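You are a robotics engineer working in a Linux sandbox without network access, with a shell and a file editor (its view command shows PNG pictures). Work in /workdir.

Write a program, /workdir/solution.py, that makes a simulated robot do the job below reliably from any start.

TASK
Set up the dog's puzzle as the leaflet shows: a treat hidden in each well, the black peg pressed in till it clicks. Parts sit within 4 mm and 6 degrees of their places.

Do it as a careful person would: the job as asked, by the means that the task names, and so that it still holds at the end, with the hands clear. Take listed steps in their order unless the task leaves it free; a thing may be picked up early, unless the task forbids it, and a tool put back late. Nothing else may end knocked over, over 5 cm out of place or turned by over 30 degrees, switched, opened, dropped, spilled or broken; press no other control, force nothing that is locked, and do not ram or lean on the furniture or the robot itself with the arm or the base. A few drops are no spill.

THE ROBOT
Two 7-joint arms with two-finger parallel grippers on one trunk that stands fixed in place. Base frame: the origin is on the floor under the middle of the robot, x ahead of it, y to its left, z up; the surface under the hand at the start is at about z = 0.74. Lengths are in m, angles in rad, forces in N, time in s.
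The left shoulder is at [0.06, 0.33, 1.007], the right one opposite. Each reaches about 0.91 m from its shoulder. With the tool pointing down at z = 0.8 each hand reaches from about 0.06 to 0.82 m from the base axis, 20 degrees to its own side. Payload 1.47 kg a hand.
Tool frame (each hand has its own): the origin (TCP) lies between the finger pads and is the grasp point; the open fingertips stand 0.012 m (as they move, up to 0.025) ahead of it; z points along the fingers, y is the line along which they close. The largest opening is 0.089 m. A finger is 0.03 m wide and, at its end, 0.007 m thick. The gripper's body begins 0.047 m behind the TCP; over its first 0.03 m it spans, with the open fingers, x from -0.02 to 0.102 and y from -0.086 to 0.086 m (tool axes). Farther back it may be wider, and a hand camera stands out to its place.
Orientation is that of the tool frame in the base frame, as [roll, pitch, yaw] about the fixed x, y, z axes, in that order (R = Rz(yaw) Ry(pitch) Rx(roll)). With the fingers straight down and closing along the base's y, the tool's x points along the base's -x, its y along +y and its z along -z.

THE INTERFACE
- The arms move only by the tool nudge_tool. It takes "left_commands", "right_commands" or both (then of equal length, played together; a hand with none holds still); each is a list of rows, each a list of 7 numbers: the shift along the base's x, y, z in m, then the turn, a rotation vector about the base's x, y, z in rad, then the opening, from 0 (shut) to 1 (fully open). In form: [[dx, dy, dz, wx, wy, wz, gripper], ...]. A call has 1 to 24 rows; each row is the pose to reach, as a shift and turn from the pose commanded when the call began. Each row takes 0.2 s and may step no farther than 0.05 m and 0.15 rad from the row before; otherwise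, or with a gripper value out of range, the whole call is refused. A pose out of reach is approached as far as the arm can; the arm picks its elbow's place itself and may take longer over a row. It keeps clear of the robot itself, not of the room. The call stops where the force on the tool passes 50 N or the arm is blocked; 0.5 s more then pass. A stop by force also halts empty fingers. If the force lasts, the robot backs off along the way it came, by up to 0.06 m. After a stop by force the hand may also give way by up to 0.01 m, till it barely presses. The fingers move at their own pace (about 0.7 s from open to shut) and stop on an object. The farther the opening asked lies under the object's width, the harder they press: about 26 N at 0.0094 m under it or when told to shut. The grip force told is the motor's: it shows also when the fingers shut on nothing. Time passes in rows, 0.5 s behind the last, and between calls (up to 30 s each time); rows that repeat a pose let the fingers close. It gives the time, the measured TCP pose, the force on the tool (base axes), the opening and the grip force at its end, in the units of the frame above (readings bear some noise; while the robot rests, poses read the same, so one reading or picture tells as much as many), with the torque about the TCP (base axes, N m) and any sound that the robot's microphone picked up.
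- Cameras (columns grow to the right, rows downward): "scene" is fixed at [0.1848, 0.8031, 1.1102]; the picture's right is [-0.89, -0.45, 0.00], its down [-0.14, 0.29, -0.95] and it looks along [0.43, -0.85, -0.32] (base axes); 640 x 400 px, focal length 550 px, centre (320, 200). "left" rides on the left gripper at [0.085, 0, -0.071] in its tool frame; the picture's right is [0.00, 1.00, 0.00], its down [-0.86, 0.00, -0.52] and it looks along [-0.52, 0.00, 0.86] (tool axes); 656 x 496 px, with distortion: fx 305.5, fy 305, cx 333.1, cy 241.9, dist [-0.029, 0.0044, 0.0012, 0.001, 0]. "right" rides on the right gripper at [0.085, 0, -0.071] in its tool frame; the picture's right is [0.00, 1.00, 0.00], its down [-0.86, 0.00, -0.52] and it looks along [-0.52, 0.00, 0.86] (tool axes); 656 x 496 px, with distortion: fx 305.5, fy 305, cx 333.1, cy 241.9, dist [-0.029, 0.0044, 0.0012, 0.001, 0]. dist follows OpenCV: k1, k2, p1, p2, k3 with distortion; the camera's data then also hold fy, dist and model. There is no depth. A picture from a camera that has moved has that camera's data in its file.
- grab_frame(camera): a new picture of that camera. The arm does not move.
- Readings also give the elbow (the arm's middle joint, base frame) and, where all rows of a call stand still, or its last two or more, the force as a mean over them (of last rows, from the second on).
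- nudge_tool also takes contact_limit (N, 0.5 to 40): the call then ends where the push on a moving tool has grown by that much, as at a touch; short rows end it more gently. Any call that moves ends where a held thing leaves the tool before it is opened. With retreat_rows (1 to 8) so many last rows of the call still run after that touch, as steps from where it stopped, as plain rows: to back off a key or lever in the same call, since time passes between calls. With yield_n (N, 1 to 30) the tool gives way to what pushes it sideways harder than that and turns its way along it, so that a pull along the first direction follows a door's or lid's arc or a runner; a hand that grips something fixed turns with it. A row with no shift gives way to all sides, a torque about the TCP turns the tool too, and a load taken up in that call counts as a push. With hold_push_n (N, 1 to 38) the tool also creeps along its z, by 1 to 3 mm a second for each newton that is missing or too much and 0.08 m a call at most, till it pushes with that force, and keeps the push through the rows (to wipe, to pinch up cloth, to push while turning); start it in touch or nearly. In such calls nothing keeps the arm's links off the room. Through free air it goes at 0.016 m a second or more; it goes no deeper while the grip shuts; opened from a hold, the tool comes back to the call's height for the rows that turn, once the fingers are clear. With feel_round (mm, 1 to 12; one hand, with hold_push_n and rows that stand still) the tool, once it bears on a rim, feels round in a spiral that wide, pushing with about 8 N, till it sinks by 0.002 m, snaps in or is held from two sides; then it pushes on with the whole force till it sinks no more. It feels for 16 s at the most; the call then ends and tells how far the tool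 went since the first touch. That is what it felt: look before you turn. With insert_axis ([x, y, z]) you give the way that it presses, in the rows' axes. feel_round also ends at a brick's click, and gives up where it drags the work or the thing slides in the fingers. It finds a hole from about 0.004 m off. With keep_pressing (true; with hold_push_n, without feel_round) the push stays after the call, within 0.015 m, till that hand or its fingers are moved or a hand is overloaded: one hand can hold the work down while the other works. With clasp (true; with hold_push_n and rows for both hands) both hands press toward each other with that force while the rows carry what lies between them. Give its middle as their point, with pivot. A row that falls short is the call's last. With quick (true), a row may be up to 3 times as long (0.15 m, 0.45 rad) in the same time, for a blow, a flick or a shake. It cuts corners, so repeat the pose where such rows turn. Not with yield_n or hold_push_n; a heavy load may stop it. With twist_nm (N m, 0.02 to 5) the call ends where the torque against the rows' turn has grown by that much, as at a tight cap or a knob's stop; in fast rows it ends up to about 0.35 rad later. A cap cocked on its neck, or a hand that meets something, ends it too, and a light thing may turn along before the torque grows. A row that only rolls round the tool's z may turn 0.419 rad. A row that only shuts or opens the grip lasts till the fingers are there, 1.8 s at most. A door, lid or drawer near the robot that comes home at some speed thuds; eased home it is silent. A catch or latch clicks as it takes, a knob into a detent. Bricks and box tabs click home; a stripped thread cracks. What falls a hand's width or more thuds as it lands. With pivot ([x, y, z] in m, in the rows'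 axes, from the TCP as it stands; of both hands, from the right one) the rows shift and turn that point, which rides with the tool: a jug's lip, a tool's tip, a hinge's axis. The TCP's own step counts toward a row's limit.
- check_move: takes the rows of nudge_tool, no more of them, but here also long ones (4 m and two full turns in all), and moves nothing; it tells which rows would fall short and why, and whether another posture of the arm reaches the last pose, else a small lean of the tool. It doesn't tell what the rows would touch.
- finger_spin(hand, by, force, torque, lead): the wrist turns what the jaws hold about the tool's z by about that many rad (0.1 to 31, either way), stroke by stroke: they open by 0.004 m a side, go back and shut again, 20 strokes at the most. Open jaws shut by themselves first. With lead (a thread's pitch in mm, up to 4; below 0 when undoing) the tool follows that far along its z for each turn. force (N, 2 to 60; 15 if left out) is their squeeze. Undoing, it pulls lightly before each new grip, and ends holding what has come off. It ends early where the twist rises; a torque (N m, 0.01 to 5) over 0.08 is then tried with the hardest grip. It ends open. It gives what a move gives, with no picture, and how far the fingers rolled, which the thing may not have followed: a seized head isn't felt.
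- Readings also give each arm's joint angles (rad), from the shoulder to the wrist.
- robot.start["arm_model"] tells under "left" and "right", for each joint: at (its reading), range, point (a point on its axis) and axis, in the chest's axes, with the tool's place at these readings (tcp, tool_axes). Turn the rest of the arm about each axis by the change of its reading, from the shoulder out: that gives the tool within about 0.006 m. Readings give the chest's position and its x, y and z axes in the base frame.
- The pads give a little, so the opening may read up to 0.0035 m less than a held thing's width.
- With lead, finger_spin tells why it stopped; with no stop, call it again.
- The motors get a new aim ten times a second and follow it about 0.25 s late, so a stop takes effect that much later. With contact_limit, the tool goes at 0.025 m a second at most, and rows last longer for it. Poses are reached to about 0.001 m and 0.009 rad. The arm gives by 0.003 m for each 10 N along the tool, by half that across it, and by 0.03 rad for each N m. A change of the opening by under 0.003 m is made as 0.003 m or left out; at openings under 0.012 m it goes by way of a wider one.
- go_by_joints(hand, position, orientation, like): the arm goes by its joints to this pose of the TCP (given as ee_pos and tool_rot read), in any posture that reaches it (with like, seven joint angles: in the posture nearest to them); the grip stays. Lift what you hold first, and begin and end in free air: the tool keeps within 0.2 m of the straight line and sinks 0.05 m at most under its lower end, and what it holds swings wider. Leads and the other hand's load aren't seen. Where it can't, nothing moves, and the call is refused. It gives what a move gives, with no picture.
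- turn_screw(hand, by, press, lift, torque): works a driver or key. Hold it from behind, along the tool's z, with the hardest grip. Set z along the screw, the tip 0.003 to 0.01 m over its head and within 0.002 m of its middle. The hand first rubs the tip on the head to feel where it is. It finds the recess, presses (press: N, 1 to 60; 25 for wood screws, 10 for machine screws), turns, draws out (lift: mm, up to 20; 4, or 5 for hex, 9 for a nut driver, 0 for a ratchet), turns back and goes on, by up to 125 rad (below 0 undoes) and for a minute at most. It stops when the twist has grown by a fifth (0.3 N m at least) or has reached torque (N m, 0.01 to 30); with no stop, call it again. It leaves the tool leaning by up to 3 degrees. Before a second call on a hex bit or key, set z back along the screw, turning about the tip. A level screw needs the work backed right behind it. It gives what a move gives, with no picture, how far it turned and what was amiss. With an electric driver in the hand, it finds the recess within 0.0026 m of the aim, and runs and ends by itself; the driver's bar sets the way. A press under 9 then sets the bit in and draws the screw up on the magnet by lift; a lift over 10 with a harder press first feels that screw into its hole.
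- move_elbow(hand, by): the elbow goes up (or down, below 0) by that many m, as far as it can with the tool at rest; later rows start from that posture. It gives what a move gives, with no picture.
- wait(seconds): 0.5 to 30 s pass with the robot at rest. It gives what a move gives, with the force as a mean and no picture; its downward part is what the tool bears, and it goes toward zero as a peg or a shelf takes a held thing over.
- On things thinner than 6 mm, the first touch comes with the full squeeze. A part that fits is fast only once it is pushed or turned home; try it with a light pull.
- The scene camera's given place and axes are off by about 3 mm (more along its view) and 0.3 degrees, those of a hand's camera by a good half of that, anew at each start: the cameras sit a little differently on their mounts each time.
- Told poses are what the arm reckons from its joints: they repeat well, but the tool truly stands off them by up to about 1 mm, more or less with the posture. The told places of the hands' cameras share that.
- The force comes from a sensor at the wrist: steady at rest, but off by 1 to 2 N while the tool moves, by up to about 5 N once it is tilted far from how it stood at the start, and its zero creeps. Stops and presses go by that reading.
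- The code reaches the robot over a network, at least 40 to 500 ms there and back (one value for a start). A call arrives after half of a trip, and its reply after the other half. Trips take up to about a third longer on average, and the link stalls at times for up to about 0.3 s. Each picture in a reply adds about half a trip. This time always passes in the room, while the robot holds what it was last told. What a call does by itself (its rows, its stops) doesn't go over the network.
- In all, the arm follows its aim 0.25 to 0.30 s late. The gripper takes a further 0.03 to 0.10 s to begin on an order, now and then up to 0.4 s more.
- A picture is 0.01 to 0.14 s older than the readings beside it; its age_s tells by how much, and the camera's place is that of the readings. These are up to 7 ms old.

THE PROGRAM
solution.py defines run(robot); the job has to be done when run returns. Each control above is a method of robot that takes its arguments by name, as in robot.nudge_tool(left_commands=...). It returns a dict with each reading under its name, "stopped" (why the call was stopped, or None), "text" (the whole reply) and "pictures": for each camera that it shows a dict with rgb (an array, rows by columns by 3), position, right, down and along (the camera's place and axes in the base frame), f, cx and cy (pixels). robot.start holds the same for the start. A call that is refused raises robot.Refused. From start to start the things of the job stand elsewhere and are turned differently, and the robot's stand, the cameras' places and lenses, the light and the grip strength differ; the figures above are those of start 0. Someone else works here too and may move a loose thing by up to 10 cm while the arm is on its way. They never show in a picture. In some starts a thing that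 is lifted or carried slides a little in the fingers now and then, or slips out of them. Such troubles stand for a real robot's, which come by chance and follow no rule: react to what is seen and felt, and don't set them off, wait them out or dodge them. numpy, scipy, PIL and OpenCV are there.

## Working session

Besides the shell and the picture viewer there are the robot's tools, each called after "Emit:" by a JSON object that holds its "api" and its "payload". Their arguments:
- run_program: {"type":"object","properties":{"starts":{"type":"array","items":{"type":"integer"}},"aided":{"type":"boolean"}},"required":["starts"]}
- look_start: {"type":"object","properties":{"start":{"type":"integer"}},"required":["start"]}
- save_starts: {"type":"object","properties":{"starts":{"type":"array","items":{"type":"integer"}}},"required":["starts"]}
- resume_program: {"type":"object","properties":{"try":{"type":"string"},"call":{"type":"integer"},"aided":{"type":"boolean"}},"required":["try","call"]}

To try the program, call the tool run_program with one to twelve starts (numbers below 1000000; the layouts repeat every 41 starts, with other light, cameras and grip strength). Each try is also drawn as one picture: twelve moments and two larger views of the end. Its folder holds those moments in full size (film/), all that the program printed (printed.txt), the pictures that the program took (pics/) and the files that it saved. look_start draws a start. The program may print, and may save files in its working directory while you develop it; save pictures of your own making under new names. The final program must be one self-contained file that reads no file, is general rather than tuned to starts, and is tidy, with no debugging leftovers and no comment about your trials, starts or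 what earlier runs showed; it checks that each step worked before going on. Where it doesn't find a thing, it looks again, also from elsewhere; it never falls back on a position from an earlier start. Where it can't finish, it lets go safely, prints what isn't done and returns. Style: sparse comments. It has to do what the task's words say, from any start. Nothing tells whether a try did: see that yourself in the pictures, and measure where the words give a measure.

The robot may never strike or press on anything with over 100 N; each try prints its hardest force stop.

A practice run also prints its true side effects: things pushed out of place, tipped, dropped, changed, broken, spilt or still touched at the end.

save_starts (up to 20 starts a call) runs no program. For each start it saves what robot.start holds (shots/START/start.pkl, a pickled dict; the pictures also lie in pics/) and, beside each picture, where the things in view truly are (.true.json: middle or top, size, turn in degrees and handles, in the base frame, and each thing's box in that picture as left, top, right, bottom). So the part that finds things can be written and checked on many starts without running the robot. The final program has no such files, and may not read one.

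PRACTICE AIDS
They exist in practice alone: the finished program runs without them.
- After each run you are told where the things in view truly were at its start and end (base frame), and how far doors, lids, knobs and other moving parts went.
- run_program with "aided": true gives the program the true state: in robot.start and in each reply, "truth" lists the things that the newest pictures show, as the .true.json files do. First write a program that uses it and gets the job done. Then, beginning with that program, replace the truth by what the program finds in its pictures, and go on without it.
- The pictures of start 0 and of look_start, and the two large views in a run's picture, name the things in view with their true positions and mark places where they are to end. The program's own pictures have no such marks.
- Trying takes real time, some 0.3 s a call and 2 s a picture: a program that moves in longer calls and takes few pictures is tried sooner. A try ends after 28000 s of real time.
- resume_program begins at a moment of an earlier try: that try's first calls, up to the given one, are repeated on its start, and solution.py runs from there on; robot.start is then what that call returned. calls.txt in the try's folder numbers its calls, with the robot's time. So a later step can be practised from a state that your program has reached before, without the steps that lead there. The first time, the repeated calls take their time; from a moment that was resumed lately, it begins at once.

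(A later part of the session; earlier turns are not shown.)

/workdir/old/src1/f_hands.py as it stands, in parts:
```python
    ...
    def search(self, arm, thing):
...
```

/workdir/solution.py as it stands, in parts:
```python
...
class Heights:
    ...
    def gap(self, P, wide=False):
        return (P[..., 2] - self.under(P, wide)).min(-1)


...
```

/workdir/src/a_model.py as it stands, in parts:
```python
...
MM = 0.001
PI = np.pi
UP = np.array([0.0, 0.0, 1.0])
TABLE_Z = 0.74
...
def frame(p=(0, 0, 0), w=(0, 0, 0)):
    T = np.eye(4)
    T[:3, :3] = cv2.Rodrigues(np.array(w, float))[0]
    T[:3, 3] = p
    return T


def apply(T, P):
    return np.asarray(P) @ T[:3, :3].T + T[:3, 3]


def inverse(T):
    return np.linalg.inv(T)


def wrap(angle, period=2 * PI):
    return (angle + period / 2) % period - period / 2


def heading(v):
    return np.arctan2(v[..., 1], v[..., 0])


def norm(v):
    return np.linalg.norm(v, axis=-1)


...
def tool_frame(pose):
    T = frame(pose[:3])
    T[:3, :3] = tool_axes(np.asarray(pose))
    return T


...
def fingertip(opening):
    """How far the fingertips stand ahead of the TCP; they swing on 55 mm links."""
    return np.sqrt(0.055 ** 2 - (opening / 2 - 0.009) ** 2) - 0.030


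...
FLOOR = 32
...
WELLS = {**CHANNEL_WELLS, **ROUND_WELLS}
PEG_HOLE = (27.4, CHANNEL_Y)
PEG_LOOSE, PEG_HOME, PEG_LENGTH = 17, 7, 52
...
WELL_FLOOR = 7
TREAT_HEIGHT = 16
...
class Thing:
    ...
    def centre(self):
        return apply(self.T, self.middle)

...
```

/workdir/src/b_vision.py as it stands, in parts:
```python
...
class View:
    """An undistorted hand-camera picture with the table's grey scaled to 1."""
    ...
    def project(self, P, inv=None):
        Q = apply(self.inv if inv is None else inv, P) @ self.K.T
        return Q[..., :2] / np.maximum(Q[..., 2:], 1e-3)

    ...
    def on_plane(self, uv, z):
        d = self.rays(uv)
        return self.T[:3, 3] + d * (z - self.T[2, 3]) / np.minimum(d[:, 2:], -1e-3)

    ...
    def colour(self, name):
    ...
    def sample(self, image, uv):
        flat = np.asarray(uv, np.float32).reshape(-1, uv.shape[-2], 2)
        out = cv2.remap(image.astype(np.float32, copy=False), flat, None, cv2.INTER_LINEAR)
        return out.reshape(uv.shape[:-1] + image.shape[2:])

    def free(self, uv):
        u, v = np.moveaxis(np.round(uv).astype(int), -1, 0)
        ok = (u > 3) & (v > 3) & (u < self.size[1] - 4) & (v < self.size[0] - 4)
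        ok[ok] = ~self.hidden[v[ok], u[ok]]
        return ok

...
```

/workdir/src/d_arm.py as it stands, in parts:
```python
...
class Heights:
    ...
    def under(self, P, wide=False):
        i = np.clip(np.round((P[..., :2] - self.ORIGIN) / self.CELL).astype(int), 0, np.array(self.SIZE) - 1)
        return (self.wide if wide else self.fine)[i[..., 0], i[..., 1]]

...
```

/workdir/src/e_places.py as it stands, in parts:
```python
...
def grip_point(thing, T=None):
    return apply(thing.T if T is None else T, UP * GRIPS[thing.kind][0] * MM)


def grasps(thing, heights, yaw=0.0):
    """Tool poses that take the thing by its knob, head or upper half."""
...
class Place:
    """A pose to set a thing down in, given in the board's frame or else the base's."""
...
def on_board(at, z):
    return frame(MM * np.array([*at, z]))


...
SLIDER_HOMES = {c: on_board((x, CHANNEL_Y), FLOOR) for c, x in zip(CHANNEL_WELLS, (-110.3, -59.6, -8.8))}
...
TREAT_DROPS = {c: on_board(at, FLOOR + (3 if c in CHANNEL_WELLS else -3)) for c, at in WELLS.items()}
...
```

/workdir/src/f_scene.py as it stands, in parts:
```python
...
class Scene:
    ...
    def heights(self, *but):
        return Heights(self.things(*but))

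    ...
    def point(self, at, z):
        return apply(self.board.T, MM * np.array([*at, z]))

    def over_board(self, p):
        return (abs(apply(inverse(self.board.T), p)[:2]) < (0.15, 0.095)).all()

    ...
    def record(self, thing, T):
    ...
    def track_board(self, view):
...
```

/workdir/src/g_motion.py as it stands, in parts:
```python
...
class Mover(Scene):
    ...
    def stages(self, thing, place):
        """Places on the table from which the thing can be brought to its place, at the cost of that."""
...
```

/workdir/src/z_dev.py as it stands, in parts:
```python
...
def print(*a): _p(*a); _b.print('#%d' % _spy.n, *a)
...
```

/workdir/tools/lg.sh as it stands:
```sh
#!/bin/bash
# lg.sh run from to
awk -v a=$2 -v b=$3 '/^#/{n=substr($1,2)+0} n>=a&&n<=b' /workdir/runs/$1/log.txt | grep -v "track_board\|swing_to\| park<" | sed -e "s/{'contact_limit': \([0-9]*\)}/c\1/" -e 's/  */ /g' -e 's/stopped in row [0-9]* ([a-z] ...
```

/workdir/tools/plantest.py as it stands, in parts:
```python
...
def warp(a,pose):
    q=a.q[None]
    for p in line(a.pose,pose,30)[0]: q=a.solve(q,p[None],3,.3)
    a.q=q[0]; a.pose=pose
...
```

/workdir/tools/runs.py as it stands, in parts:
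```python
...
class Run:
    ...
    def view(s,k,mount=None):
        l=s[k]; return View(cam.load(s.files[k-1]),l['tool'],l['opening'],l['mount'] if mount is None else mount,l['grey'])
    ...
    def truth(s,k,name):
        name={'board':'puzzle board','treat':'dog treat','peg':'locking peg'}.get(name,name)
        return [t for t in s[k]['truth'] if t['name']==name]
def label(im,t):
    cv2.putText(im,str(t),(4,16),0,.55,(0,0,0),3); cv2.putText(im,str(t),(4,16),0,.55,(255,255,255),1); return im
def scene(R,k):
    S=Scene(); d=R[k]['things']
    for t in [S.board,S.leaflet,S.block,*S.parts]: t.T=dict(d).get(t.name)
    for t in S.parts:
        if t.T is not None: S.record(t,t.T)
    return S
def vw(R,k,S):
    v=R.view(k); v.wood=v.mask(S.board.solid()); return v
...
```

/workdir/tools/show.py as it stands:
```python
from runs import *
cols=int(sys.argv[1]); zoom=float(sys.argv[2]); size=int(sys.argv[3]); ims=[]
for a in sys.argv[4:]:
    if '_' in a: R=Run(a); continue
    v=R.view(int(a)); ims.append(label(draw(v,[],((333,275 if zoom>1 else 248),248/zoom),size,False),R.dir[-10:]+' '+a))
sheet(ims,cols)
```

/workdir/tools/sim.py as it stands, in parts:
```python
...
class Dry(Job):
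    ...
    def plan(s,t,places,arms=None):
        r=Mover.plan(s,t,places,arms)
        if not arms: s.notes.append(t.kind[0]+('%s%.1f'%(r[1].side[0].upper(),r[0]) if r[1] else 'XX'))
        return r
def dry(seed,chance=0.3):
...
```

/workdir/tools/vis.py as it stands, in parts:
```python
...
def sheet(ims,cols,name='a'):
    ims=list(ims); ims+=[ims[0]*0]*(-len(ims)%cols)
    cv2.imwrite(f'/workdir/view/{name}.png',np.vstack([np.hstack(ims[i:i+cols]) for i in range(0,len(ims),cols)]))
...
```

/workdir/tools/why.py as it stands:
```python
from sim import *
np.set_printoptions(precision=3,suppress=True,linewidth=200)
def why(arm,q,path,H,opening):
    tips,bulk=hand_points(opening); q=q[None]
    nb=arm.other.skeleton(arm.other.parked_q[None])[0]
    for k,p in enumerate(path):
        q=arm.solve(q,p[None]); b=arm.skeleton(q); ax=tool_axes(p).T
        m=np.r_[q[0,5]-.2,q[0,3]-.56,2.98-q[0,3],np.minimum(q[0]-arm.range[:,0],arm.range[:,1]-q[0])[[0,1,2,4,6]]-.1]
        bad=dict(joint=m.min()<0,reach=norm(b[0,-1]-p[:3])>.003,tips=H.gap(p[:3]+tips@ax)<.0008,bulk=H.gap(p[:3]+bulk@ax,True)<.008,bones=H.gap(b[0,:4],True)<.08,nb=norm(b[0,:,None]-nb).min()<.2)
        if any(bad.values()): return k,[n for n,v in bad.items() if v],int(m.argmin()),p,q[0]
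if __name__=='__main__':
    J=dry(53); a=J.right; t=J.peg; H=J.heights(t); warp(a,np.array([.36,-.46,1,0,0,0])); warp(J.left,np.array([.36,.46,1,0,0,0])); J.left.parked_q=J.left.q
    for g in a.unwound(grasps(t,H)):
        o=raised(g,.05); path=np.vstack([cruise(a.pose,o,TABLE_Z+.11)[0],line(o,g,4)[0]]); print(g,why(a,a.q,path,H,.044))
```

```bash
cd /workdir; python tools/show.py 3 1 430 015_start13 47 48 49 50 53 63 66 70 59; sed -n 305,335p runs/015_start13/log.txt | cut -c1-190
```

```text
#219 t419 l take<bring  [681.3 219.8 827.8] F [0.5, -0.2, 0.0] op 30.4/0  
#220 LOOK 46 left take<bring
    sight True [0.92] treat [681.9  220.29 751.71] yaw -36.3 lean 0.0 | err [-0.1  -0.71 -0.29] yaw -126.0 tilt 0
#221 t421 l take<bring  [681.7 220.4 799.9] F [0.4, -0.2, -0.2] op 30.4/0  
#222 t423 l take<bring {'contact_limit': 4} [681.6 219.9 777.7] F [0.1, -0.2, -0.2] op 30.4/0  
#223 t424 l grip<take  [681.6 219.9 777.7] F [0.2, 0.0, -0.4] op 16.0/9  
#224 t427 l bring<fill {'contact_limit': 8} [681.4 220.6 807.5] F [0.5, -0.1, -0.3] op 16.0/9  
#227 t432 l hover<set_down  [597.4 -61.5 853.6] F [0.4, -0.3, -0.4] op 12.9/0 {'stopped': 'DEV DROP treat'} [ 0.39  0.76  0.41  1.36 -0.51  1.03  1.28]
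#228 t433 l grip<hover  [597.4 -61.5 853.6] F [0.5, -0.3, -0.2] op 12.9/0  
Trying again: the treat slipped out of the fingers
#229 t435 l view_of<check_well  [504.5 -33.3 843.2] F [0.8, -0.4, -0.7] op 88.9/0  
#230 LOOK 47 left view_of<check_well
    track_board (1.00 685) {0.99} board [ 602.67 -110.35  763.35] yaw -88.0 lean 0.0 | err [-0.33 -1.35  0.35] yaw -88.0 tilt 0
    holds_treat False red <0.11>
#231 t438 l view_of<check_well  [ 505.6 -101.2  843.8] F [0.8, -0.8, -0.5] op 88.9/0  
#232 LOOK 48 left view_of<check_well
    track_board (0.97 830) {0.95} board [ 602.35 -110.19  763.19] yaw -88.1 lean 0.0 | err [-0.65 -1.19  0.19] yaw -88.0 tilt 0
    holds_treat False yellow <0.14>
#233 t443 l park<view_of  [ 360.1  460.3 1000.1] F [0.3, -0.3, -0.4] op 88.9/0  
#234 t446 r view_of<count_treats  [551.  -59.4 911.4] F [0.5, -0.6, -0.4] op 88.9/0  
#235 LOOK 49 right view_of<count_treats
    note_strays <0.71> ['treat [532.61 -34.57 780.22] yaw -10.1 lean 0.0 | err [-81.39 -28.57 -13.78] yaw -153.0 tilt 0']
    count_treats ['green', 'orange', 'purple'] 3
    plan right treat cost 0.45 [ 0.53 -0.03  0.8  -0.18  0.    0.  ]
#236 t449 r take<bring  [532.6 -34.8 854.8] F [0.6, -0.3, -0.1] op 29.6/0  
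#237 LOOK 50 right take<bring
    sight True [0.93] treat [534.64 -28.83 780.22] yaw 67.9 lean 0.0 | err [-79.36 -22.83 -13.78] yaw -153.0 tilt 0
#238 t452 r take<bring  [534.6 -28.8 827.1] F [0.3, -0.3, 0.4] op 29.6/0  
#239 t454 r take<bring {'contact_limit': 4} [534.7 -29.6 804.6] F [0.2, -0.5, 0.0] op 29.6/0  
#240 t455 r grip<take  [534.6 -28.6 804.6] F [0.4, -0.3, 0.2] op 12.9/0  
Trying again: the fingers did not close on the treat
```

View /workdir/view/a.png

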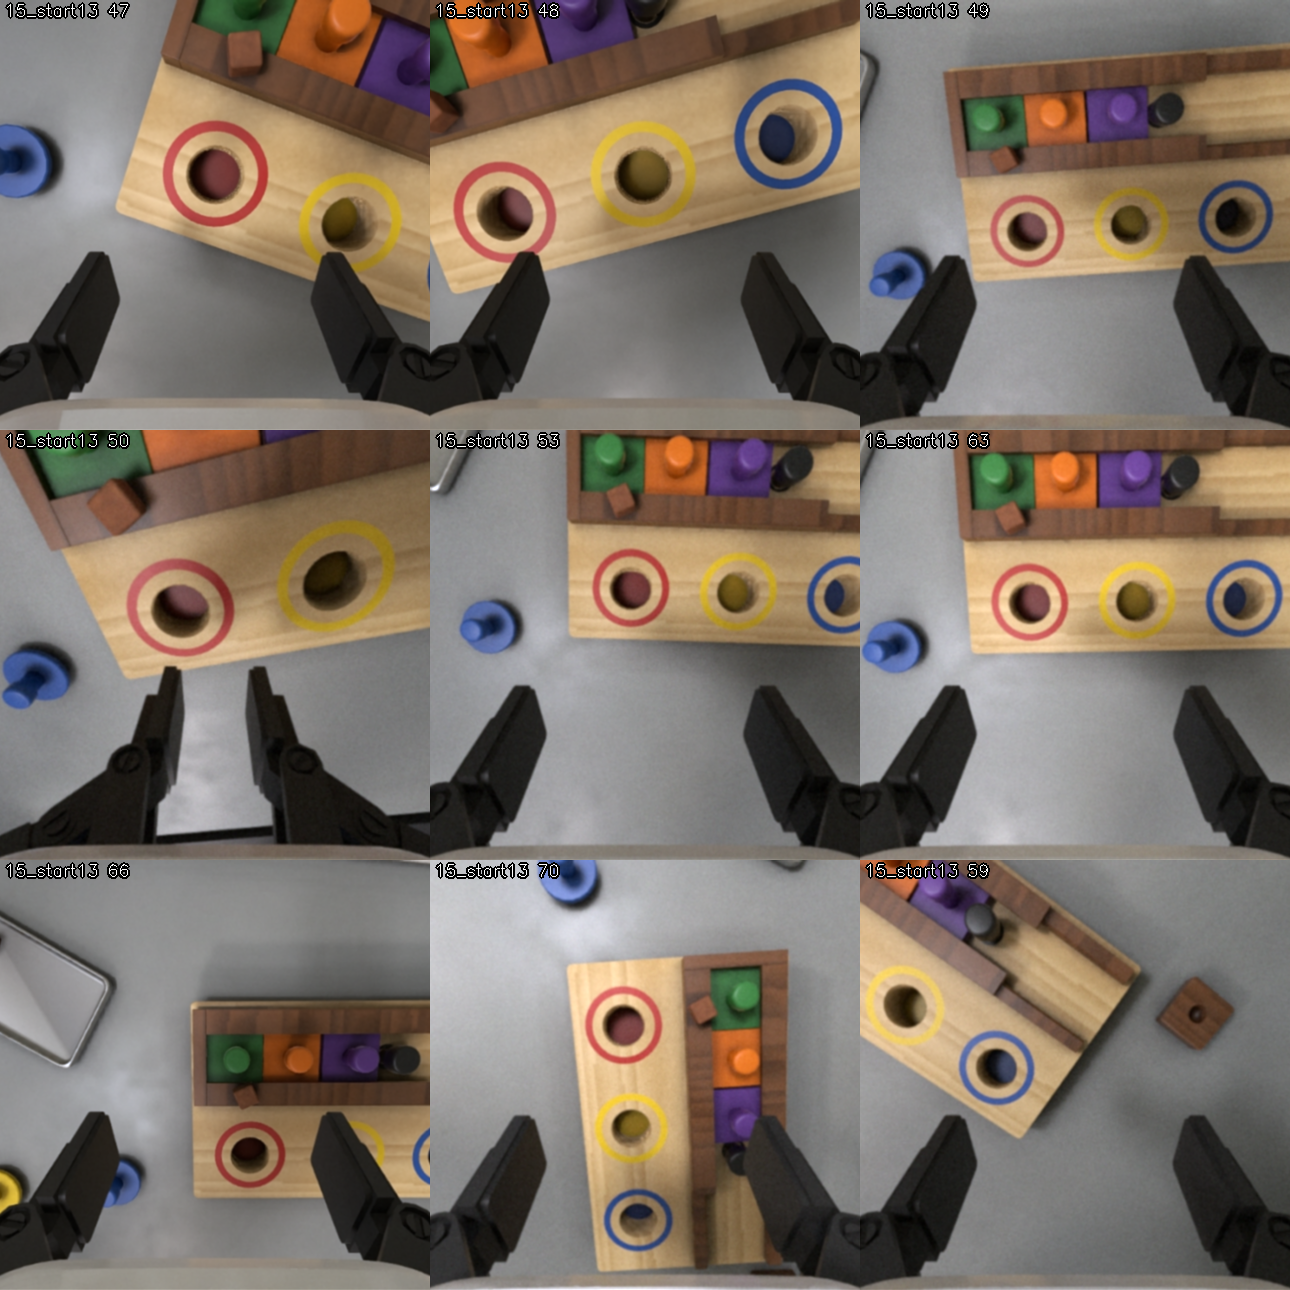

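```bash
cd /workdir; cat > tools/strayset.py <<'EOF'
from runs import *
out=[]; rng=np.random.default_rng(0)
for d in sorted(glob.glob('/workdir/runs/0[0-9][0-9]_*')):
    if not os.path.exists(d+'/looks.pkl') or int(d.split('/')[-1][:3])<11: continue
    R=Run(os.path.basename(d))
    for k,l in enumerate(R.L,1):
        if not l['truth'] or l['load'] or l['opening']<.08 or not l['chain'].startswith('view_of') or 'calibrate' in l['chain'] or 'find_board' in l['chain']: continue
        S=scene(R,k)
        if S.board.T is None: continue
        v=vw(R,k,S)
        if v.T[2,3]>TABLE_Z+.31 or not v.free(v.project(S.board.centre[None]))[0] or v.T[2,2]>-.85: continue
        tr=[np.array(t['centre']) for t in R.truth(k,'treat')]
        on=[c for c in tr if c[2]>.775 and S.over_board(c) and v.free(v.project(c[None]))[0]]
        if on or 'count' in l['chain'] or rng.random()<.25:
            v.colour('brown'); v.hsv=None; v.rgb=v.rgb.astype(np.float16)
            out.append((os.path.basename(d),k,v.__dict__,l['things'],tr,on)); 
            if on: print(d[-11:],k,l['chain'],[apply(inverse(S.board.T),c)*1000 for c in on])
print(len(out)); pickle.dump(out,open('/tmp/strays.pkl','wb'))
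EOF
python tools/strayset.py
```

```text
015_start12 21 view_of<check_well [array([-39.53,  72.43,  53.72])]
015_start12 22 view_of<check_well [array([-39.67,  72.9 ,  53.64])]
015_start12 24 view_of<check_well [array([-39.81,  72.69,  53.75])]
015_start12 27 view_of<count_treats [array([-39.24,  72.64,  53.87])]
015_start12 28 view_of<check_well [array([-39.24,  72.64,  53.87])]
015_start12 29 view_of<check_well [array([-39.87,  72.89,  53.53])]
015_start12 31 view_of<check_well [array([-39.82,  72.67,  53.37])]
015_start12 32 view_of<count_treats [array([-39.41,  72.82,  53.64])]
015_start13 47 view_of<check_well [array([-102.51,   15.09,   54.16])]
015_start13 48 view_of<check_well [array([-103.89,   14.9 ,   53.69])]
015_start13 49 view_of<count_treats [array([-103.74,   15.19,   53.79])]
015_start13 52 view_of<check_well [array([-102.68,   15.42,   54.03])]
015_start13 53 view_of<count_treats [array([-102.93,   14.88,   53.91])]
015_start13 56 view_of<count_treats [array([-102.72,   14.72,   53.84])]
015_start13 61 view_of<check_well [array([-103.5 ,   14.56,   53.89])]
015_start13 62 view_of<check_well [array([-103.1 ,   15.13,   53.73])]
015_start13 63 view_of<count_treats [array([-102.75,   15.01,   53.95])]
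015_start13 65 view_of<check_well [array([-102.75,   15.01,   53.95])]
015_start13 66 view_of<count_treats [array([-103.77,   15.31,   53.49])]
015_start13 68 view_of<check_well [array([-103.77,   15.31,   53.49])]
015_start13 70 view_of<count_treats [array([-103.33,   14.7 ,   53.64])]
112
```

```bash
cd /workdir; cat > tools/t22.py <<'EOF'
from runs import *
def load():
    for nm,k,d,th,tr,on in pickle.load(open('/tmp/strays.pkl','rb')):
        v=View.__new__(View); v.__dict__=d; v.rgb=v.rgb.astype(np.float32); v.hsv=cv2.cvtColor(v.rgb,cv2.COLOR_RGB2HSV); S=Scene()
        for t in [S.board,S.leaflet,S.block,*S.parts]: t.T=dict(th).get(t.name)
        for t in S.parts:
            if t.T is not None: S.record(t,t.T)
        yield nm,k,v,S,tr,on
def feats(view,T,span):
    x, y = np.mgrid[-span[0] - 12:span[0] + 13, -span[1] - 12:span[1] + 13]
    places = MM * np.stack([x, y, 0 * x], -1); uv=view.project(apply(T, places))
    image = np.log(view.sample(view.rgb, uv) + 0.04)
    u, v = np.mgrid[-12:13, -12:13]
    yaws, sides = np.arange(60) * PI / 30, []
    for yaw in yaws:
        out, along = u * np.cos(yaw) + v * np.sin(yaw), v * np.cos(yaw) - u * np.sin(yaw)
        inner, outer = (np.maximum(1 - abs(out - d), 0) * (abs(along) < 5.5) for d in (7, 9.8))
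        sides.append(norm(cv2.filter2D(image, -1, inner / inner.sum() - outer / outer.sum()))[12:-12, 12:-12])
    s = np.sort(np.array(sides).reshape(4, 15, *sides[0].shape),0)
    disc=(np.hypot(u,v)<6.5)/1.; disc/=disc.sum()
    mean=cv2.filter2D(image,-1,disc); sd=np.sqrt(np.maximum(cv2.filter2D(image**2,-1,disc)-mean**2,0).sum(-1))[12:-12,12:-12]
    br=cv2.filter2D(view.sample(view.colour('brown'),uv),-1,disc)[12:-12,12:-12]
    return s,sd,br,mean[12:-12,12:-12],places[12:-12,12:-12],uv[12:-12,12:-12]
if __name__=='__main__':
  out=[]
  for nm,k,v,S,tr,on in load():
    plane=S.board.T@on_board((0,0),FLOOR+7+16)
    s,sd,br,mean,places,uv=feats(v,plane,(150,95))
    free=v.free(uv)&(v.sample(cv2.blur(1.*v.hidden,(25,25)),uv)<.01)
    near=np.zeros(sd.shape,bool); tgt=near.copy()
    for c in tr:
        p=apply(inverse(plane),v.on_plane(v.project(c+UP*.008),plane[2,3])[0]); near|=norm(places-p)<.012
        if any(c is o for o in on): tgt|=norm(places-p)<.004
    out.append((nm,k,s[0].max(0).astype('f2'),s[1].max(0).astype('f2'),np.sqrt(s[0]*s[1]).max(0).astype('f2'),sd.astype('f2'),br.astype('f2'),mean.astype('f2'),free,near,tgt))
  pickle.dump(out,open('/tmp/strayf.pkl','wb'))
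EOF
python tools/t22.py; cat > /tmp/t.py <<'EOF'
import pickle,numpy as np
np.set_printoptions(precision=2,suppress=True,linewidth=200)
D=pickle.load(open('/tmp/strayf.pkl','rb'))
for nm,k,s0,s1,g,sd,br,mean,free,near,tgt in D:
    if (tgt&free).any():
        i=np.unravel_index((g*tgt).argmax(),g.shape); print(nm,k,'T',np.array([s0[i],s1[i],g[i],sd[i],br[i]]),np.exp(mean[i].astype(float))-.04)
for name,f in dict(a=lambda s0,s1,g,sd,br:(s0-sd)*(br>.7),b=lambda s0,s1,g,sd,br:(g-sd)*(br>.7),c=lambda s0,s1,g,sd,br:(g-2*sd)*(br>.7),d=lambda s0,s1,g,sd,br:(s0/(sd+.05))*(br>.7),e=lambda s0,s1,g,sd,br:(g/(sd+.05))*(br>.7)).items():
    T,F=[],[]
    for nm,k,s0,s1,g,sd,br,mean,free,near,tgt in D:
        sc=f(s0,s1,g,sd,br).astype(float)*free
        if (tgt&free).any(): T.append(sc[tgt].max())
        sc[near]=-9; i=np.unravel_index(sc.argmax(),sc.shape); F.append((sc[i],nm[-7:],k,i[0]-150,i[1]-95))
    print(name,np.sort(T),'\n  ',np.percentile([x[0] for x in F],[50,75,90,100]),[('%.2f %s %d (%d,%d)'%x) for x in sorted(F)[::-1][:6]])
EOF
python /tmp/t.py
```

```text
015_start12 21 T [0.26 0.3  0.28 0.04 1.  ] [1.11 0.72 0.52]
015_start12 22 T [0.3  0.61 0.43 0.05 1.  ] [1.07 0.69 0.5 ]
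015_start12 24 T [0.31 0.32 0.32 0.08 1.  ] [0.99 0.65 0.48]
015_start12 27 T [0.21 0.41 0.3  0.04 1.  ] [1.13 0.73 0.53]
015_start12 28 T [0.31 0.34 0.32 0.08 1.  ] [0.96 0.63 0.46]
015_start12 29 T [0.27 0.29 0.28 0.05 1.  ] [0.98 0.64 0.47]
015_start12 31 T [0.28 0.37 0.32 0.04 1.  ] [1.05 0.68 0.49]
015_start12 32 T [0.37 0.44 0.41 0.06 1.  ] [1.03 0.64 0.46]
015_start13 47 T [0.67 0.87 0.76 0.05 1.  ] [1.01 0.64 0.47]
015_start13 48 T [0.23 0.63 0.34 0.04 1.  ] [1.06 0.67 0.5 ]
015_start13 49 T [0.28 0.31 0.3  0.04 1.  ] [1.04 0.66 0.49]
015_start13 52 T [0.23 0.59 0.35 0.04 1.  ] [1.04 0.66 0.49]
015_start13 53 T [0.52 0.6  0.56 0.05 1.  ] [1.09 0.69 0.51]
015_start13 61 T [0.58 0.78 0.67 0.05 1.  ] [1.   0.64 0.47]
015_start13 62 T [0.25 0.59 0.36 0.04 1.  ] [1.02 0.65 0.48]
015_start13 63 T [0.4  0.62 0.5  0.04 1.  ] [1.22 0.78 0.58]
015_start13 65 T [0.53 0.68 0.6  0.06 1.  ] [1.11 0.71 0.53]
015_start13 66 T [0.3  0.82 0.49 0.06 1.  ] [0.72 0.45 0.31]
015_start13 68 T [0.56 0.79 0.67 0.06 1.  ] [1.03 0.66 0.49]
015_start13 70 T [0.44 0.52 0.48 0.04 1.  ] [1.16 0.74 0.55]
a [0.17 0.21 0.22 0.22 0.22 0.23 0.24 0.24 0.24 0.24 0.27 0.28 0.33 0.37 0.4  0.47 0.5  0.54 0.54 0.62] 
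   [0.19 0.25 0.34 0.74] ['0.74 _start1 44 (-41,46)', '0.63 start17 77 (-64,45)', '0.60 start13 48 (-112,67)', '0.51 start14 40 (137,82)', '0.50 start13 63 (149,55)', '0.48 start13 47 (-15,67)']
b [0.23 0.24 0.24 0.25 0.25 0.26 0.28 0.3  0.3  0.32 0.35 0.38 0.43 0.43 0.46 0.51 0.54 0.6  0.63 0.72] 
   [0.25 0.31 0.4  0.76] ['0.76 _start1 44 (-41,45)', '0.65 start17 77 (-64,44)', '0.63 start13 48 (-112,67)', '0.56 start13 63 (150,55)', '0.52 start14 40 (137,82)', '0.51 start13 47 (-15,67)']
c [0.16 0.17 0.19 0.2  0.21 0.22 0.23 0.26 0.27 0.28 0.29 0.33 0.37 0.39 0.42 0.46 0.47 0.54 0.58 0.67] 
   [0.16 0.21 0.32 0.67] ['0.67 _start1 44 (-41,46)', '0.51 start13 48 (-112,67)', '0.50 start17 77 (-64,44)', '0.45 start13 47 (-15,67)', '0.42 start13 65 (-43,69)', '0.38 start17 67 (-69,39)']
d [2.28 2.44 2.47 2.77 2.78 2.81 2.97 3.02 3.08 3.1  3.16 3.38 3.78 4.46 4.68 4.91 5.28 5.36 6.11 6.95] 
   [2.04 2.46 3.29 6.04] ['6.04 _start1 44 (-41,46)', '4.93 start13 47 (-13,68)', '4.36 _start9 19 (-46,49)', '4.08 start13 48 (-112,67)', '3.97 start13 63 (-84,68)', '3.96 _start8 14 (-73,42)']
e [2.48 2.57 2.87 3.14 3.19 3.32 3.45 3.74 3.81 3.87 4.12 4.34 4.41 5.04 5.25 5.55 5.7  5.91 6.99 7.93] 
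   [2.49 2.98 4.02 6.16] ['6.16 _start1 44 (-41,46)', '5.35 start13 47 (-13,68)', '4.84 start13 65 (-43,69)', '4.67 _start9 19 (-45,48)', '4.66 start13 63 (-84,69)', '4.50 start12 28 (46,72)']
```

```bash
cd /workdir; grep -h holds_treat runs/01[345]*/log.txt | awk '{gsub(/[<>]/,"",$4); print $2,$3,$4}' | sort -k3 -n | awk '{printf "%s%s:%s ", substr($1,1,1), substr($2,1,1), $3}'; echo; sed -n 1,40p tools/t13.py | head -5; python tools/show.py 3 1 430 015_start19 $(grep -A40 "DROP treat" runs/015_start19/log.txt | grep LOOK | awk '{print $3}' | tail -6 | tr '\n' ' '); bash tools/lg.sh 015_start19 220 260
```

```text
Fg:0.08 Fp:0.08 Fg:0.10 Fo:0.10 Fr:0.11 Fr:0.11 Fr:0.12 Fr:0.12 Fo:0.13 Fp:0.13 Fp:0.14 Fy:0.14 Fb:0.15 Fo:0.15 Fy:0.15 Fb:0.18 Fr:0.18 Fr:0.18 Fb:0.19 Fb:0.19 Fy:0.19 Fg:0.20 Fy:0.20 Fb:0.21 Fp:0.23 Fr:0.23 Fy:0.23 Fg:0.24 Fp:0.24 Fy:0.24 Fo:0.25 Fr:0.26 Fy:0.28 Ty:0.35 To:0.37 To:0.37 Ty:0.42 To:0.44 To:0.44 Tg:0.45 Ty:0.45 Tg:0.47 To:0.47 Tr:0.50 To:0.53 Tp:0.54 To:0.55 Tp:0.55 Tp:0.55 To:0.56 Tp:0.57 Tp:0.57 To:0.58 Tg:0.62 Ty:0.63 Tp:0.64 Ty:0.64 Tg:0.65 To:0.66 To:0.67 Tp:0.67 Tg:0.69 To:0.69 Tg:0.70 Tg:0.70 To:0.70 Tg:0.73 Tg:0.73 Tr:0.74 Tg:0.77 Tg:0.77 Tr:0.77 Ty:0.77 Ty:0.77 Tg:0.78 Tp:0.78 Tb:0.81 Tp:0.82 To:0.84 To:0.86 Tr:0.86 To:0.87 Tp:0.87 Tp:0.88 Tp:0.89 Tp:0.89 Tp:0.90 Tg:0.91 Tp:0.91 Tb:0.93 Tg:0.93 Tb:0.96 Ty:0.98 To:0.99 Tp:1.02 Tp:1.03 To:1.04 To:1.05 To:1.05 Tp:1.06 Tp:1.07 Tp:1.07 Tg:1.08 Tr:1.08 Tb:1.09 Tb:1.09 Tg:1.13 To:1.14 Tb:1.15 Tb:1.17 Tg:1.18 Tr:1.19 Tg:1.23 To:1.25 Tr:1.25 Tb:1.29 Tg:1.30 Tp:1.35 Tr:1.38 To:1.40 Tp:1.40 Tb:1.41 Tg:1.41 Tp:1.44 Tg:1.46 Tb:1.48 Tg:1.49 Ty:1.56 Tr:1.57 Ty:1.65 Tr:1.69 Tr:1.73 Ty:1.78 Tg:1.85 Tb:2.02 Tr:2.16 
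from why import *
import collections
for seed,c in ((75,'blue'),(100,'blue'),(128,'yellow'),(147,'red')):
    J=dry(seed); a=J.left; t=J.lids[c]; H=J.heights(t); warp(J.right,np.array([.36,-.46,1,0,0,0])); warp(J.left,np.array([.36,.46,1,0,0,0])); J.right.parked_q=J.right.q
    G=a.unwound(grasps(t,H)); cnt=collections.Counter()
#222 t458 l hover<set_down [646.3 59.6 853.1] F [0.0, 0.1, -0.3] op 12.4/0 {'stopped': 'DEV DROP treat'} [ 0.36 0.63 0.14 1.53 -0.29 0.89 1.04]
#223 t460 l grip<hover [646.3 59.6 853.1] F [0.2, 0.1, -0.4] op 12.4/0 
Trying again: the treat slipped out of the fingers
#224 t462 l view_of<check_well [518.2 -60. 844. ] F [0.1, 0.3, -0.8] op 88.7/0 
#225 LOOK 49 left view_of<check_well
 holds_treat False yellow <0.20>
#226 t465 l view_of<check_well [604.2 -72.1 843.3] F [0.2, 0.3, -0.3] op 88.7/0 
#227 LOOK 50 left view_of<check_well
 holds_treat False blue <0.19>
#228 t468 l view_of<count_treats [599.5 56.6 912.1] F [0.1, 0.1, -0.5] op 88.7/0 
#229 LOOK 51 left view_of<count_treats
 count_treats ['green', 'orange', 'purple', 'red'] 2
#230 t472 l view_of<examine [645.1 68.5 861.8] F [0.0, 0.1, -0.5] op 88.7/0 
#231 LOOK 52 left view_of<examine
#232 t478 l view_of<examine [661.2 110.4 861.6] F [0.2, 0.2, -0.1] op 88.7/0 
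#233 LOOK 53 left view_of<examine
 examine True [0.49] treat [647.82 91.45 746.04] yaw 42.2 lean 0.0 | err [-1.18 -0.55 -1.96] yaw -139.0 tilt 0
 plan None treat cost inf None
 stages [0.7 0.78 0.89 1.44 1.76 1.82]
 plan None treat cost inf None
Trying again: there is no way to bring the treat
#234 t485 l view_of<count_treats [600.9 86.6 911.5] F [0.2, 0.2, -0.6] op 88.7/0 
#235 LOOK 54 left view_of<count_treats
 count_treats ['green', 'orange', 'purple', 'red'] 2
#236 t489 l view_of<examine [644.8 68.7 862.1] F [0.0, 0.2, -0.4] op 88.7/0 
#237 LOOK 55 left view_of<examine
#238 t496 l view_of<examine [661.7 110.6 861.4] F [0.3, 0.1, -0.3] op 88.7/0 
#239 LOOK 56 left view_of<examine
 examine True [0.50] treat [647.92 91.49 746.07] yaw 41.9 lean 0.0 | err [-1.08 -0.51 -1.93] yaw -139.0 tilt 0
 plan None treat cost inf None
 stages [0.92 1.06 1.25 1.88 1.99 2.31]
 plan None treat cost inf None
Trying again: there is no way to bring the treat
#240 t502 l view_of<count_treats [617.6 128.1 911.7] F [0.3, 0.4, -0.2] op 88.7/0 [-0.14 0.29 0.47 2. 0.17 0.55 -0.73]
#242 LOOK 57 left view_of<count_treats
 count_treats ['green', 'orange', 'purple', 'red'] 2
#243 t507 l view_of<examine [644. 67.1 861.4] F [0.0, 0.0, -0.2] op 88.7/0 
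#244 LOOK 58 left view_of<examine
#245 t513 l view_of<examine [661.1 110.1 861.7] F [0.2, 0.1, -0.2] op 88.7/0 
#246 LOOK 59 left view_of<examine
 examine True [0.49] treat [647.82 91.56 745.62] yaw 42.2 lean 0.0 | err [-1.18 -0.44 -2.38] yaw -139.0 tilt 0
 plan None treat cost inf None
 stages [1.21 1.27 1.32 2.62 2.72 3.02]
 plan None treat cost inf None
Trying again: there is no way to bring the treat
#247 t518 l view_of<count_treats [626.4 48.7 912. ] F [-0.3, 0.3, -0.5] op 88.7/0 [ 1. 0.72 -0.6 1.33 -0.01 1.2 1.64]
#249 LOOK 60 left view_of<count_treats
 count_treats ['green', 'orange', 'purple', 'red'] 2
#250 t526 l view_of<examine [647.9 97.8 864.2] F [0.3, 0.3, -0.2] op 88.7/0 [-0.03 0.73 0.57 1.41 -0.41 1.12 -1.08]
#252 LOOK 61 left view_of<examine
#253 t533 l view_of<examine [662.2 110.9 861.6] F [0.1, -0.1, -0.2] op 88.7/0 
#254 LOOK 62 left view_of<examine
 examine True [0.59] treat [647.74 91.66 745.45] yaw 40.9 lean 0.0 | err [-1.26 -0.34 -2.55] yaw -139.0 tilt 0
 plan None treat cost inf None
 stages [1.03 1.34 1.75 2.47 2.8 3.14]
 plan None treat cost inf None
Trying again: there is no way to bring the treat
#255 t538 l view_of<count_treats [600.6 86.2 911.4] F [-0.2, 0.6, -0.3] op 88.7/0 [ 0.93 0.3 -0.48 1.99 -0.16 0.56 0.72]
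#257 LOOK 63 left view_of<count_treats
 count_treats ['green', 'orange', 'purple', 'red'] 2
#258 t545 l view_of<examine [645. 69. 861.5] F [-0.2, 0.2, -0.4] op 88.7/0 
#259 LOOK 64 left view_of<examine
#260 t551 l view_of<examine [657.4 113.5 862.2] F [0.2, 0.1, -0.2] op 88.7/0 
```

View /workdir/view/a.png

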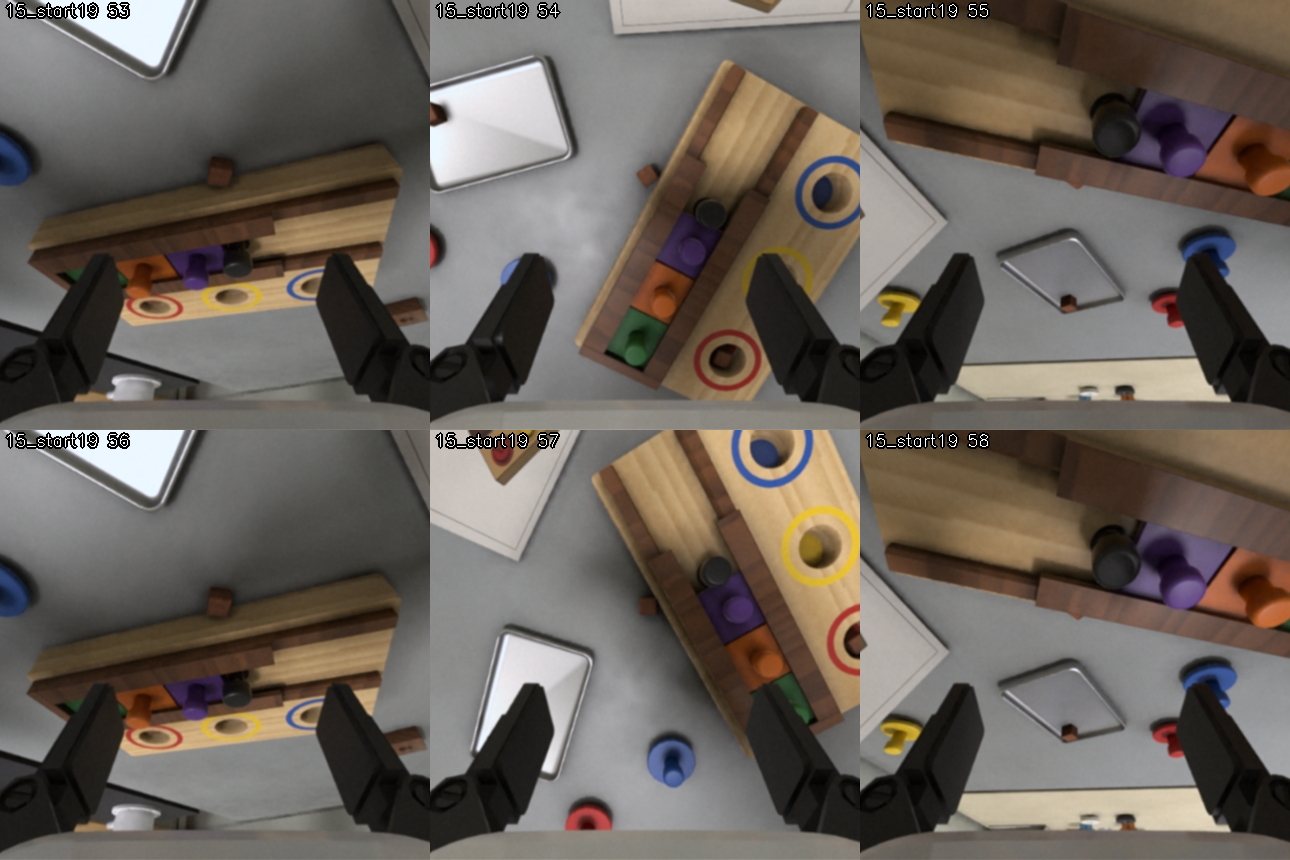

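```bash
cd /workdir; cat > tools/t23.py <<'EOF'
from sim import *
from multiprocessing import Pool
def one(seed):
    J=dry(seed%20); rng=np.random.default_rng(seed)
    for a in J.arms: warp(a,np.array([.36,.46*np.sign(a.shoulder[1]),1,0,0,0])); a.parked_q=a.q
    late=rng.random()<.5
    if late:
        for c,s in J.sliders.items(): J.record(s,J.board.T@SLIDER_HOMES[c])
        J.record(J.peg,J.board.T@on_board(PEG_HOLE,PEG_HOME))
    t=J.treats[0]; t.T=None; H=J.heights(); t0=time.process_time()
    while True:
        yaw=rng.uniform(0,PI/2)*(rng.random()<.7)
        if seed%2:
            r=.0085*(abs(np.cos(yaw))+abs(np.sin(yaw)))+rng.uniform(0,.004); s=rng.choice([-1,1])
            p=(rng.uniform(-.15,.15),s*(.095+r)) if rng.random()<.65 else (s*(.15+r),rng.uniform(-.095,.095))
            T=J.board.T@frame((*p,0),UP*yaw); T[2,3]=.74
            if H.gap(apply(T,t.points*(.7,.7,1)))>-.001: break
        else:
            p=rng.uniform((-.145,-.09),(.145,.09)); T=J.board.T@frame((*p,0),UP*yaw); T[2,3]=H.under(T[:3,3])
            if T[2,3]<.79 and H.gap(apply(T,t.points*(.9,.9,1)))>-.001 and min(norm(p-MM*np.array(w)) for w in WELLS.values())>.016: break
    J.record(t,T); place=Place(TREAT_DROPS['red' if late else 'green'],J.board,PI/2)
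    c,arm,path,g=Mover.plan(J,t,[place]); st=''
    if c>6:
        S=J.stages(t,place); st='staged %.1f'%Mover.plan(J,t,S)[0]
    s=''
    if g is not None:
        h=apply(inverse(tool_frame(g)),grip_point(t)); s='tilt %.2f aside %.0f in %.0f askew %.2f'%(g[4],h[0]*1000,(fingertip(.017)-h[2])*1000,wrap(g[3]-heading(T[:3,0]),PI/2))
    return '%d late%d %s yaw %.2f n%d cost %.1f %s %s cpu %.1f'%(seed,late,(apply(inverse(J.board.T),T[:3,3])*1000).round(),yaw,len(grasps(t,J.heights(t))),c,s,st,time.process_time()-t0)
if __name__=='__main__':
    for o in Pool(2).imap(one,eval(sys.argv[1])): print(o,flush=True)
EOF
python tools/t23.py "range(60)"
```

```text
0 late0 [-140.   56.   46.] yaw 0.42 n16 cost 1.0 tilt 0.00 aside 0 in 5 askew 0.00  cpu 0.3
1 late0 [  98. -108.    0.] yaw 1.49 n18 cost 2.3 tilt 0.00 aside 11 in 5 askew -0.00  cpu 0.4
2 late1 [-118.   18.   46.] yaw 0.00 n5 cost 1.3 tilt 0.00 aside -0 in 5 askew 0.00  cpu 0.1
3 late1 [  -6. -106.    0.] yaw 0.00 n18 cost 1.9 tilt 0.00 aside -8 in 5 askew 0.00  cpu 0.6
4 late0 [-122.   19.   46.] yaw 0.00 n16 cost 1.2 tilt 0.00 aside 0 in 5 askew 0.00  cpu 0.2
5 late0 [-27. 107.   0.] yaw 1.27 n3 cost inf  staged 3.1 cpu 4.0
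6 late0 [102. -88.  32.] yaw 0.19 n16 cost 1.8 tilt 0.18 aside -4 in 4 askew 0.00  cpu 0.3
7 late0 [-159.  -94.    0.] yaw 0.00 n18 cost 2.3 tilt 0.00 aside 8 in 5 askew 0.00  cpu 0.6
8 late1 [-37. -71.  32.] yaw 0.61 n16 cost 0.8 tilt 0.00 aside 0 in 5 askew -0.00  cpu 0.3
9 late0 [164.  68.   0.] yaw 0.45 n4 cost 3.2 tilt 0.18 aside -15 in 3 askew 0.00  cpu 0.6
10 late0 [-102.    2.   46.] yaw 0.00 n16 cost 1.0 tilt 0.00 aside 0 in 5 askew -0.00  cpu 0.3
11 late1 [-162.  -82.    0.] yaw 0.78 n2 cost 2.2 tilt 0.18 aside -15 in 3 askew -0.20  cpu 0.4
12 late1 [-93. -27.  32.] yaw 1.49 n16 cost 0.7 tilt 0.00 aside 0 in 5 askew 0.00  cpu 0.2
13 late0 [-160.   22.    0.] yaw 0.00 n2 cost 2.2 tilt 0.18 aside 7 in 2 askew -0.00  cpu 0.3
14 late0 [104.  25.  32.] yaw 0.00 n9 cost 0.7 tilt 0.00 aside 0 in 1 askew 0.00  cpu 0.2
15 late0 [  66. -106.    0.] yaw 1.28 n8 cost 2.5 tilt 0.00 aside 11 in 5 askew -0.00  cpu 0.3
16 late0 [-44.  22.  46.] yaw 0.68 n16 cost 1.2 tilt 0.00 aside 0 in 5 askew 0.00  cpu 0.2
17 late0 [ -22. -107.    0.] yaw 0.25 n8 cost 3.0 tilt 0.00 aside 11 in 5 askew 0.00  cpu 0.4
18 late1 [-121.   85.   46.] yaw 1.13 n15 cost 1.4 tilt 0.00 aside 0 in 5 askew 0.00  cpu 0.2
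19 late1 [-160.   53.    0.] yaw 1.45 n0 cost inf  staged inf cpu 4.2
20 late1 [  7. -16.  32.] yaw 0.72 n22 cost 1.2 tilt 0.00 aside -11 in 3 askew -0.00  cpu 0.4
21 late0 [-159.  -15.    0.] yaw 0.00 n2 cost 3.2 tilt 0.18 aside 7 in 1 askew 0.00  cpu 0.4
22 late1 [44. -7. 32.] yaw 0.31 n14 cost 1.2 tilt 0.00 aside 11 in 1 askew 0.00  cpu 0.3
23 late0 [-162.  -57.    0.] yaw 1.01 n2 cost 2.7 tilt 0.18 aside -15 in 3 askew 0.20  cpu 0.4
24 late1 [ 2. 12. 46.] yaw 0.64 n8 cost 1.2 tilt 0.00 aside 0 in 4 askew 0.00  cpu 0.1
25 late1 [ 147. -105.    0.] yaw 0.00 n18 cost 2.8 tilt 0.00 aside 8 in 5 askew 0.00  cpu 0.3
26 late1 [62. 56. 32.] yaw 0.37 n3 cost 2.3 tilt 0.35 aside -18 in 2 askew -0.20  cpu 0.4
27 late0 [-163.  -93.    0.] yaw 0.49 n28 cost 1.6 tilt 0.00 aside 11 in 5 askew -0.00  cpu 0.4
28 late0 [-136.  -81.   32.] yaw 0.00 n16 cost 1.2 tilt 0.00 aside 0 in 5 askew -0.00  cpu 0.2
29 late1 [-32. 108.   0.] yaw 0.80 n4 cost 2.0 tilt 0.00 aside -11 in 5 askew 0.60  cpu 1.1
30 late1 [-113.  -18.   32.] yaw 1.36 n7 cost 1.1 tilt 0.00 aside 0 in 5 askew -0.00  cpu 0.2
31 late0 [-135. -106.    0.] yaw 0.11 n18 cost 2.5 tilt 0.00 aside 8 in 5 askew 0.00  cpu 0.4
32 late1 [12. 18. 46.] yaw 0.72 n4 cost 2.5 tilt 0.35 aside -15 in 6 askew 0.00  cpu 0.7
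33 late1 [ 77. 105.   0.] yaw 0.00 n6 cost 1.9 tilt 0.00 aside -11 in 5 askew 0.00  cpu 0.3
34 late1 [116.   4.  41.] yaw 0.00 n16 cost 0.6 tilt 0.00 aside 0 in 5 askew 0.00  cpu 0.4
35 late1 [ -14. -107.    0.] yaw 0.00 n20 cost 1.7 tilt 0.00 aside 11 in 5 askew 0.00  cpu 0.5
36 late1 [-28.  33.  39.] yaw 0.00 n1 cost 2.3 tilt 0.35 aside -18 in 2 askew -0.20  cpu 0.5
37 late0 [ 144. -109.    0.] yaw 1.04 n10 cost 2.6 tilt 0.00 aside -11 in 5 askew 0.00  cpu 0.5
38 late1 [39. 78. 46.] yaw 0.00 n9 cost 1.2 tilt 0.00 aside -0 in 5 askew 0.00  cpu 0.3
39 late0 [163. -66.   0.] yaw 0.85 n8 cost inf  staged 3.3 cpu 4.8
40 late0 [-128.   34.   32.] yaw 0.00 n0 cost inf  staged inf cpu 3.3
41 late0 [   3. -109.    0.] yaw 1.21 n8 cost 2.4 tilt 0.00 aside 11 in 5 askew 0.00  cpu 0.4
42 late0 [ 57. -73.  32.] yaw 0.00 n16 cost 1.3 tilt 0.00 aside -0 in 5 askew 0.00  cpu 0.2
43 late0 [  76. -107.    0.] yaw 0.07 n18 cost 2.6 tilt 0.00 aside -8 in 5 askew 0.00  cpu 0.4
44 late1 [136. -61.  32.] yaw 0.41 n16 cost 0.7 tilt 0.00 aside 0 in 5 askew 0.00  cpu 0.2
45 late0 [162.  56.   0.] yaw 0.00 n18 cost 2.2 tilt 0.00 aside 11 in 5 askew 0.00  cpu 0.3
46 late0 [35. 78. 46.] yaw 0.12 n16 cost 1.2 tilt 0.00 aside -0 in 5 askew -0.00  cpu 0.2
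47 late0 [ -90. -106.    0.] yaw 1.18 n8 cost 4.1 tilt 0.35 aside -18 in 7 askew 0.20  cpu 0.7
48 late1 [-57. -86.  32.] yaw 0.00 n16 cost 0.7 tilt 0.00 aside 0 in 5 askew -0.00  cpu 0.2
49 late1 [ 83. 109.   0.] yaw 0.93 n4 cost 1.8 tilt 0.00 aside 11 in 5 askew 0.20  cpu 0.4
50 late0 [137. -47.  32.] yaw 1.31 n16 cost 1.9 tilt 0.18 aside -4 in 4 askew 0.00  cpu 0.2
51 late0 [ 92. 107.   0.] yaw 0.48 n6 cost inf  staged 2.9 cpu 3.5
52 late0 [-143.    9.   46.] yaw 0.90 n16 cost 1.3 tilt 0.00 aside 0 in 5 askew 0.00  cpu 0.2
53 late1 [-165.   61.    0.] yaw 1.13 n1 cost 1.9 tilt 0.18 aside 7 in 1 askew 0.20  cpu 0.5
54 late1 [ 22. -74.  32.] yaw 0.81 n16 cost 0.6 tilt 0.00 aside 0 in 5 askew 0.00  cpu 0.2
55 late0 [161.  39.   0.] yaw 1.37 n6 cost 2.8 tilt 0.18 aside -15 in 1 askew 0.00  cpu 0.3
56 late0 [-41.  16.  46.] yaw 0.37 n16 cost 1.2 tilt 0.00 aside 0 in 5 askew 0.00  cpu 0.3
57 late0 [ -21. -105.    0.] yaw 0.00 n18 cost 2.6 tilt 0.00 aside -8 in 5 askew 0.00  cpu 0.3
58 late1 [-105.    5.   46.] yaw 0.22 n16 cost 0.6 tilt 0.00 aside 0 in 5 askew 0.00  cpu 0.3
59 late0 [-148. -107.    0.] yaw 1.30 n28 cost 1.7 tilt 0.00 aside 11 in 5 askew 0.00  cpu 0.4
```

```bash
cd /workdir; cat > tools/wellset.py <<'EOF'
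from runs import *
import re
out=[]
for d in sorted(glob.glob('/workdir/runs/0[0-9][0-9]_*')):
    if not os.path.exists(d+'/looks.pkl') or int(d.split('/')[-1][:3])<13: continue
    R=Run(os.path.basename(d)); k=None
    for ln in open(d+'/log.txt'):
        m=re.search(r'LOOK (\d+)',ln)
        if m: k=int(m[1])
        m=re.search(r'holds_treat (\w+) (\w+)',ln)
        if m:
            S=scene(R,k); v=vw(R,k,S); S.track_board(v); c=m[2]
            p=S.point(WELLS[c],15); tr=[t for t in R.truth(k,'treat') if norm(p-t['centre'])<.012]
            plane=S.board.T@on_board(WELLS[c],WELL_FLOOR+TREAT_HEIGHT)
            x,y=np.mgrid[-22:23,-22:23]; im=v.sample(v.rgb,v.project(apply(plane,MM*np.stack([x,y,0*x],-1))))
            out.append((d[-11:],k,c,m[1],bool(tr),im))
pickle.dump(out,open('/tmp/wells.pkl','wb')); print(len(out),sum(o[4] for o in out),[o[:5] for o in out if (o[3]=='True')!=o[4]])
out.sort(key=lambda o:(o[4],o[2]))
sheet([label(cv2.resize(np.clip(o[5][...,::-1]**.7*200,0,255).astype(np.uint8),(90,90)),o[2][0]+'FT'[o[4]]) for o in out],14)
EOF
python tools/wellset.py
```

```text
136 103 []
```

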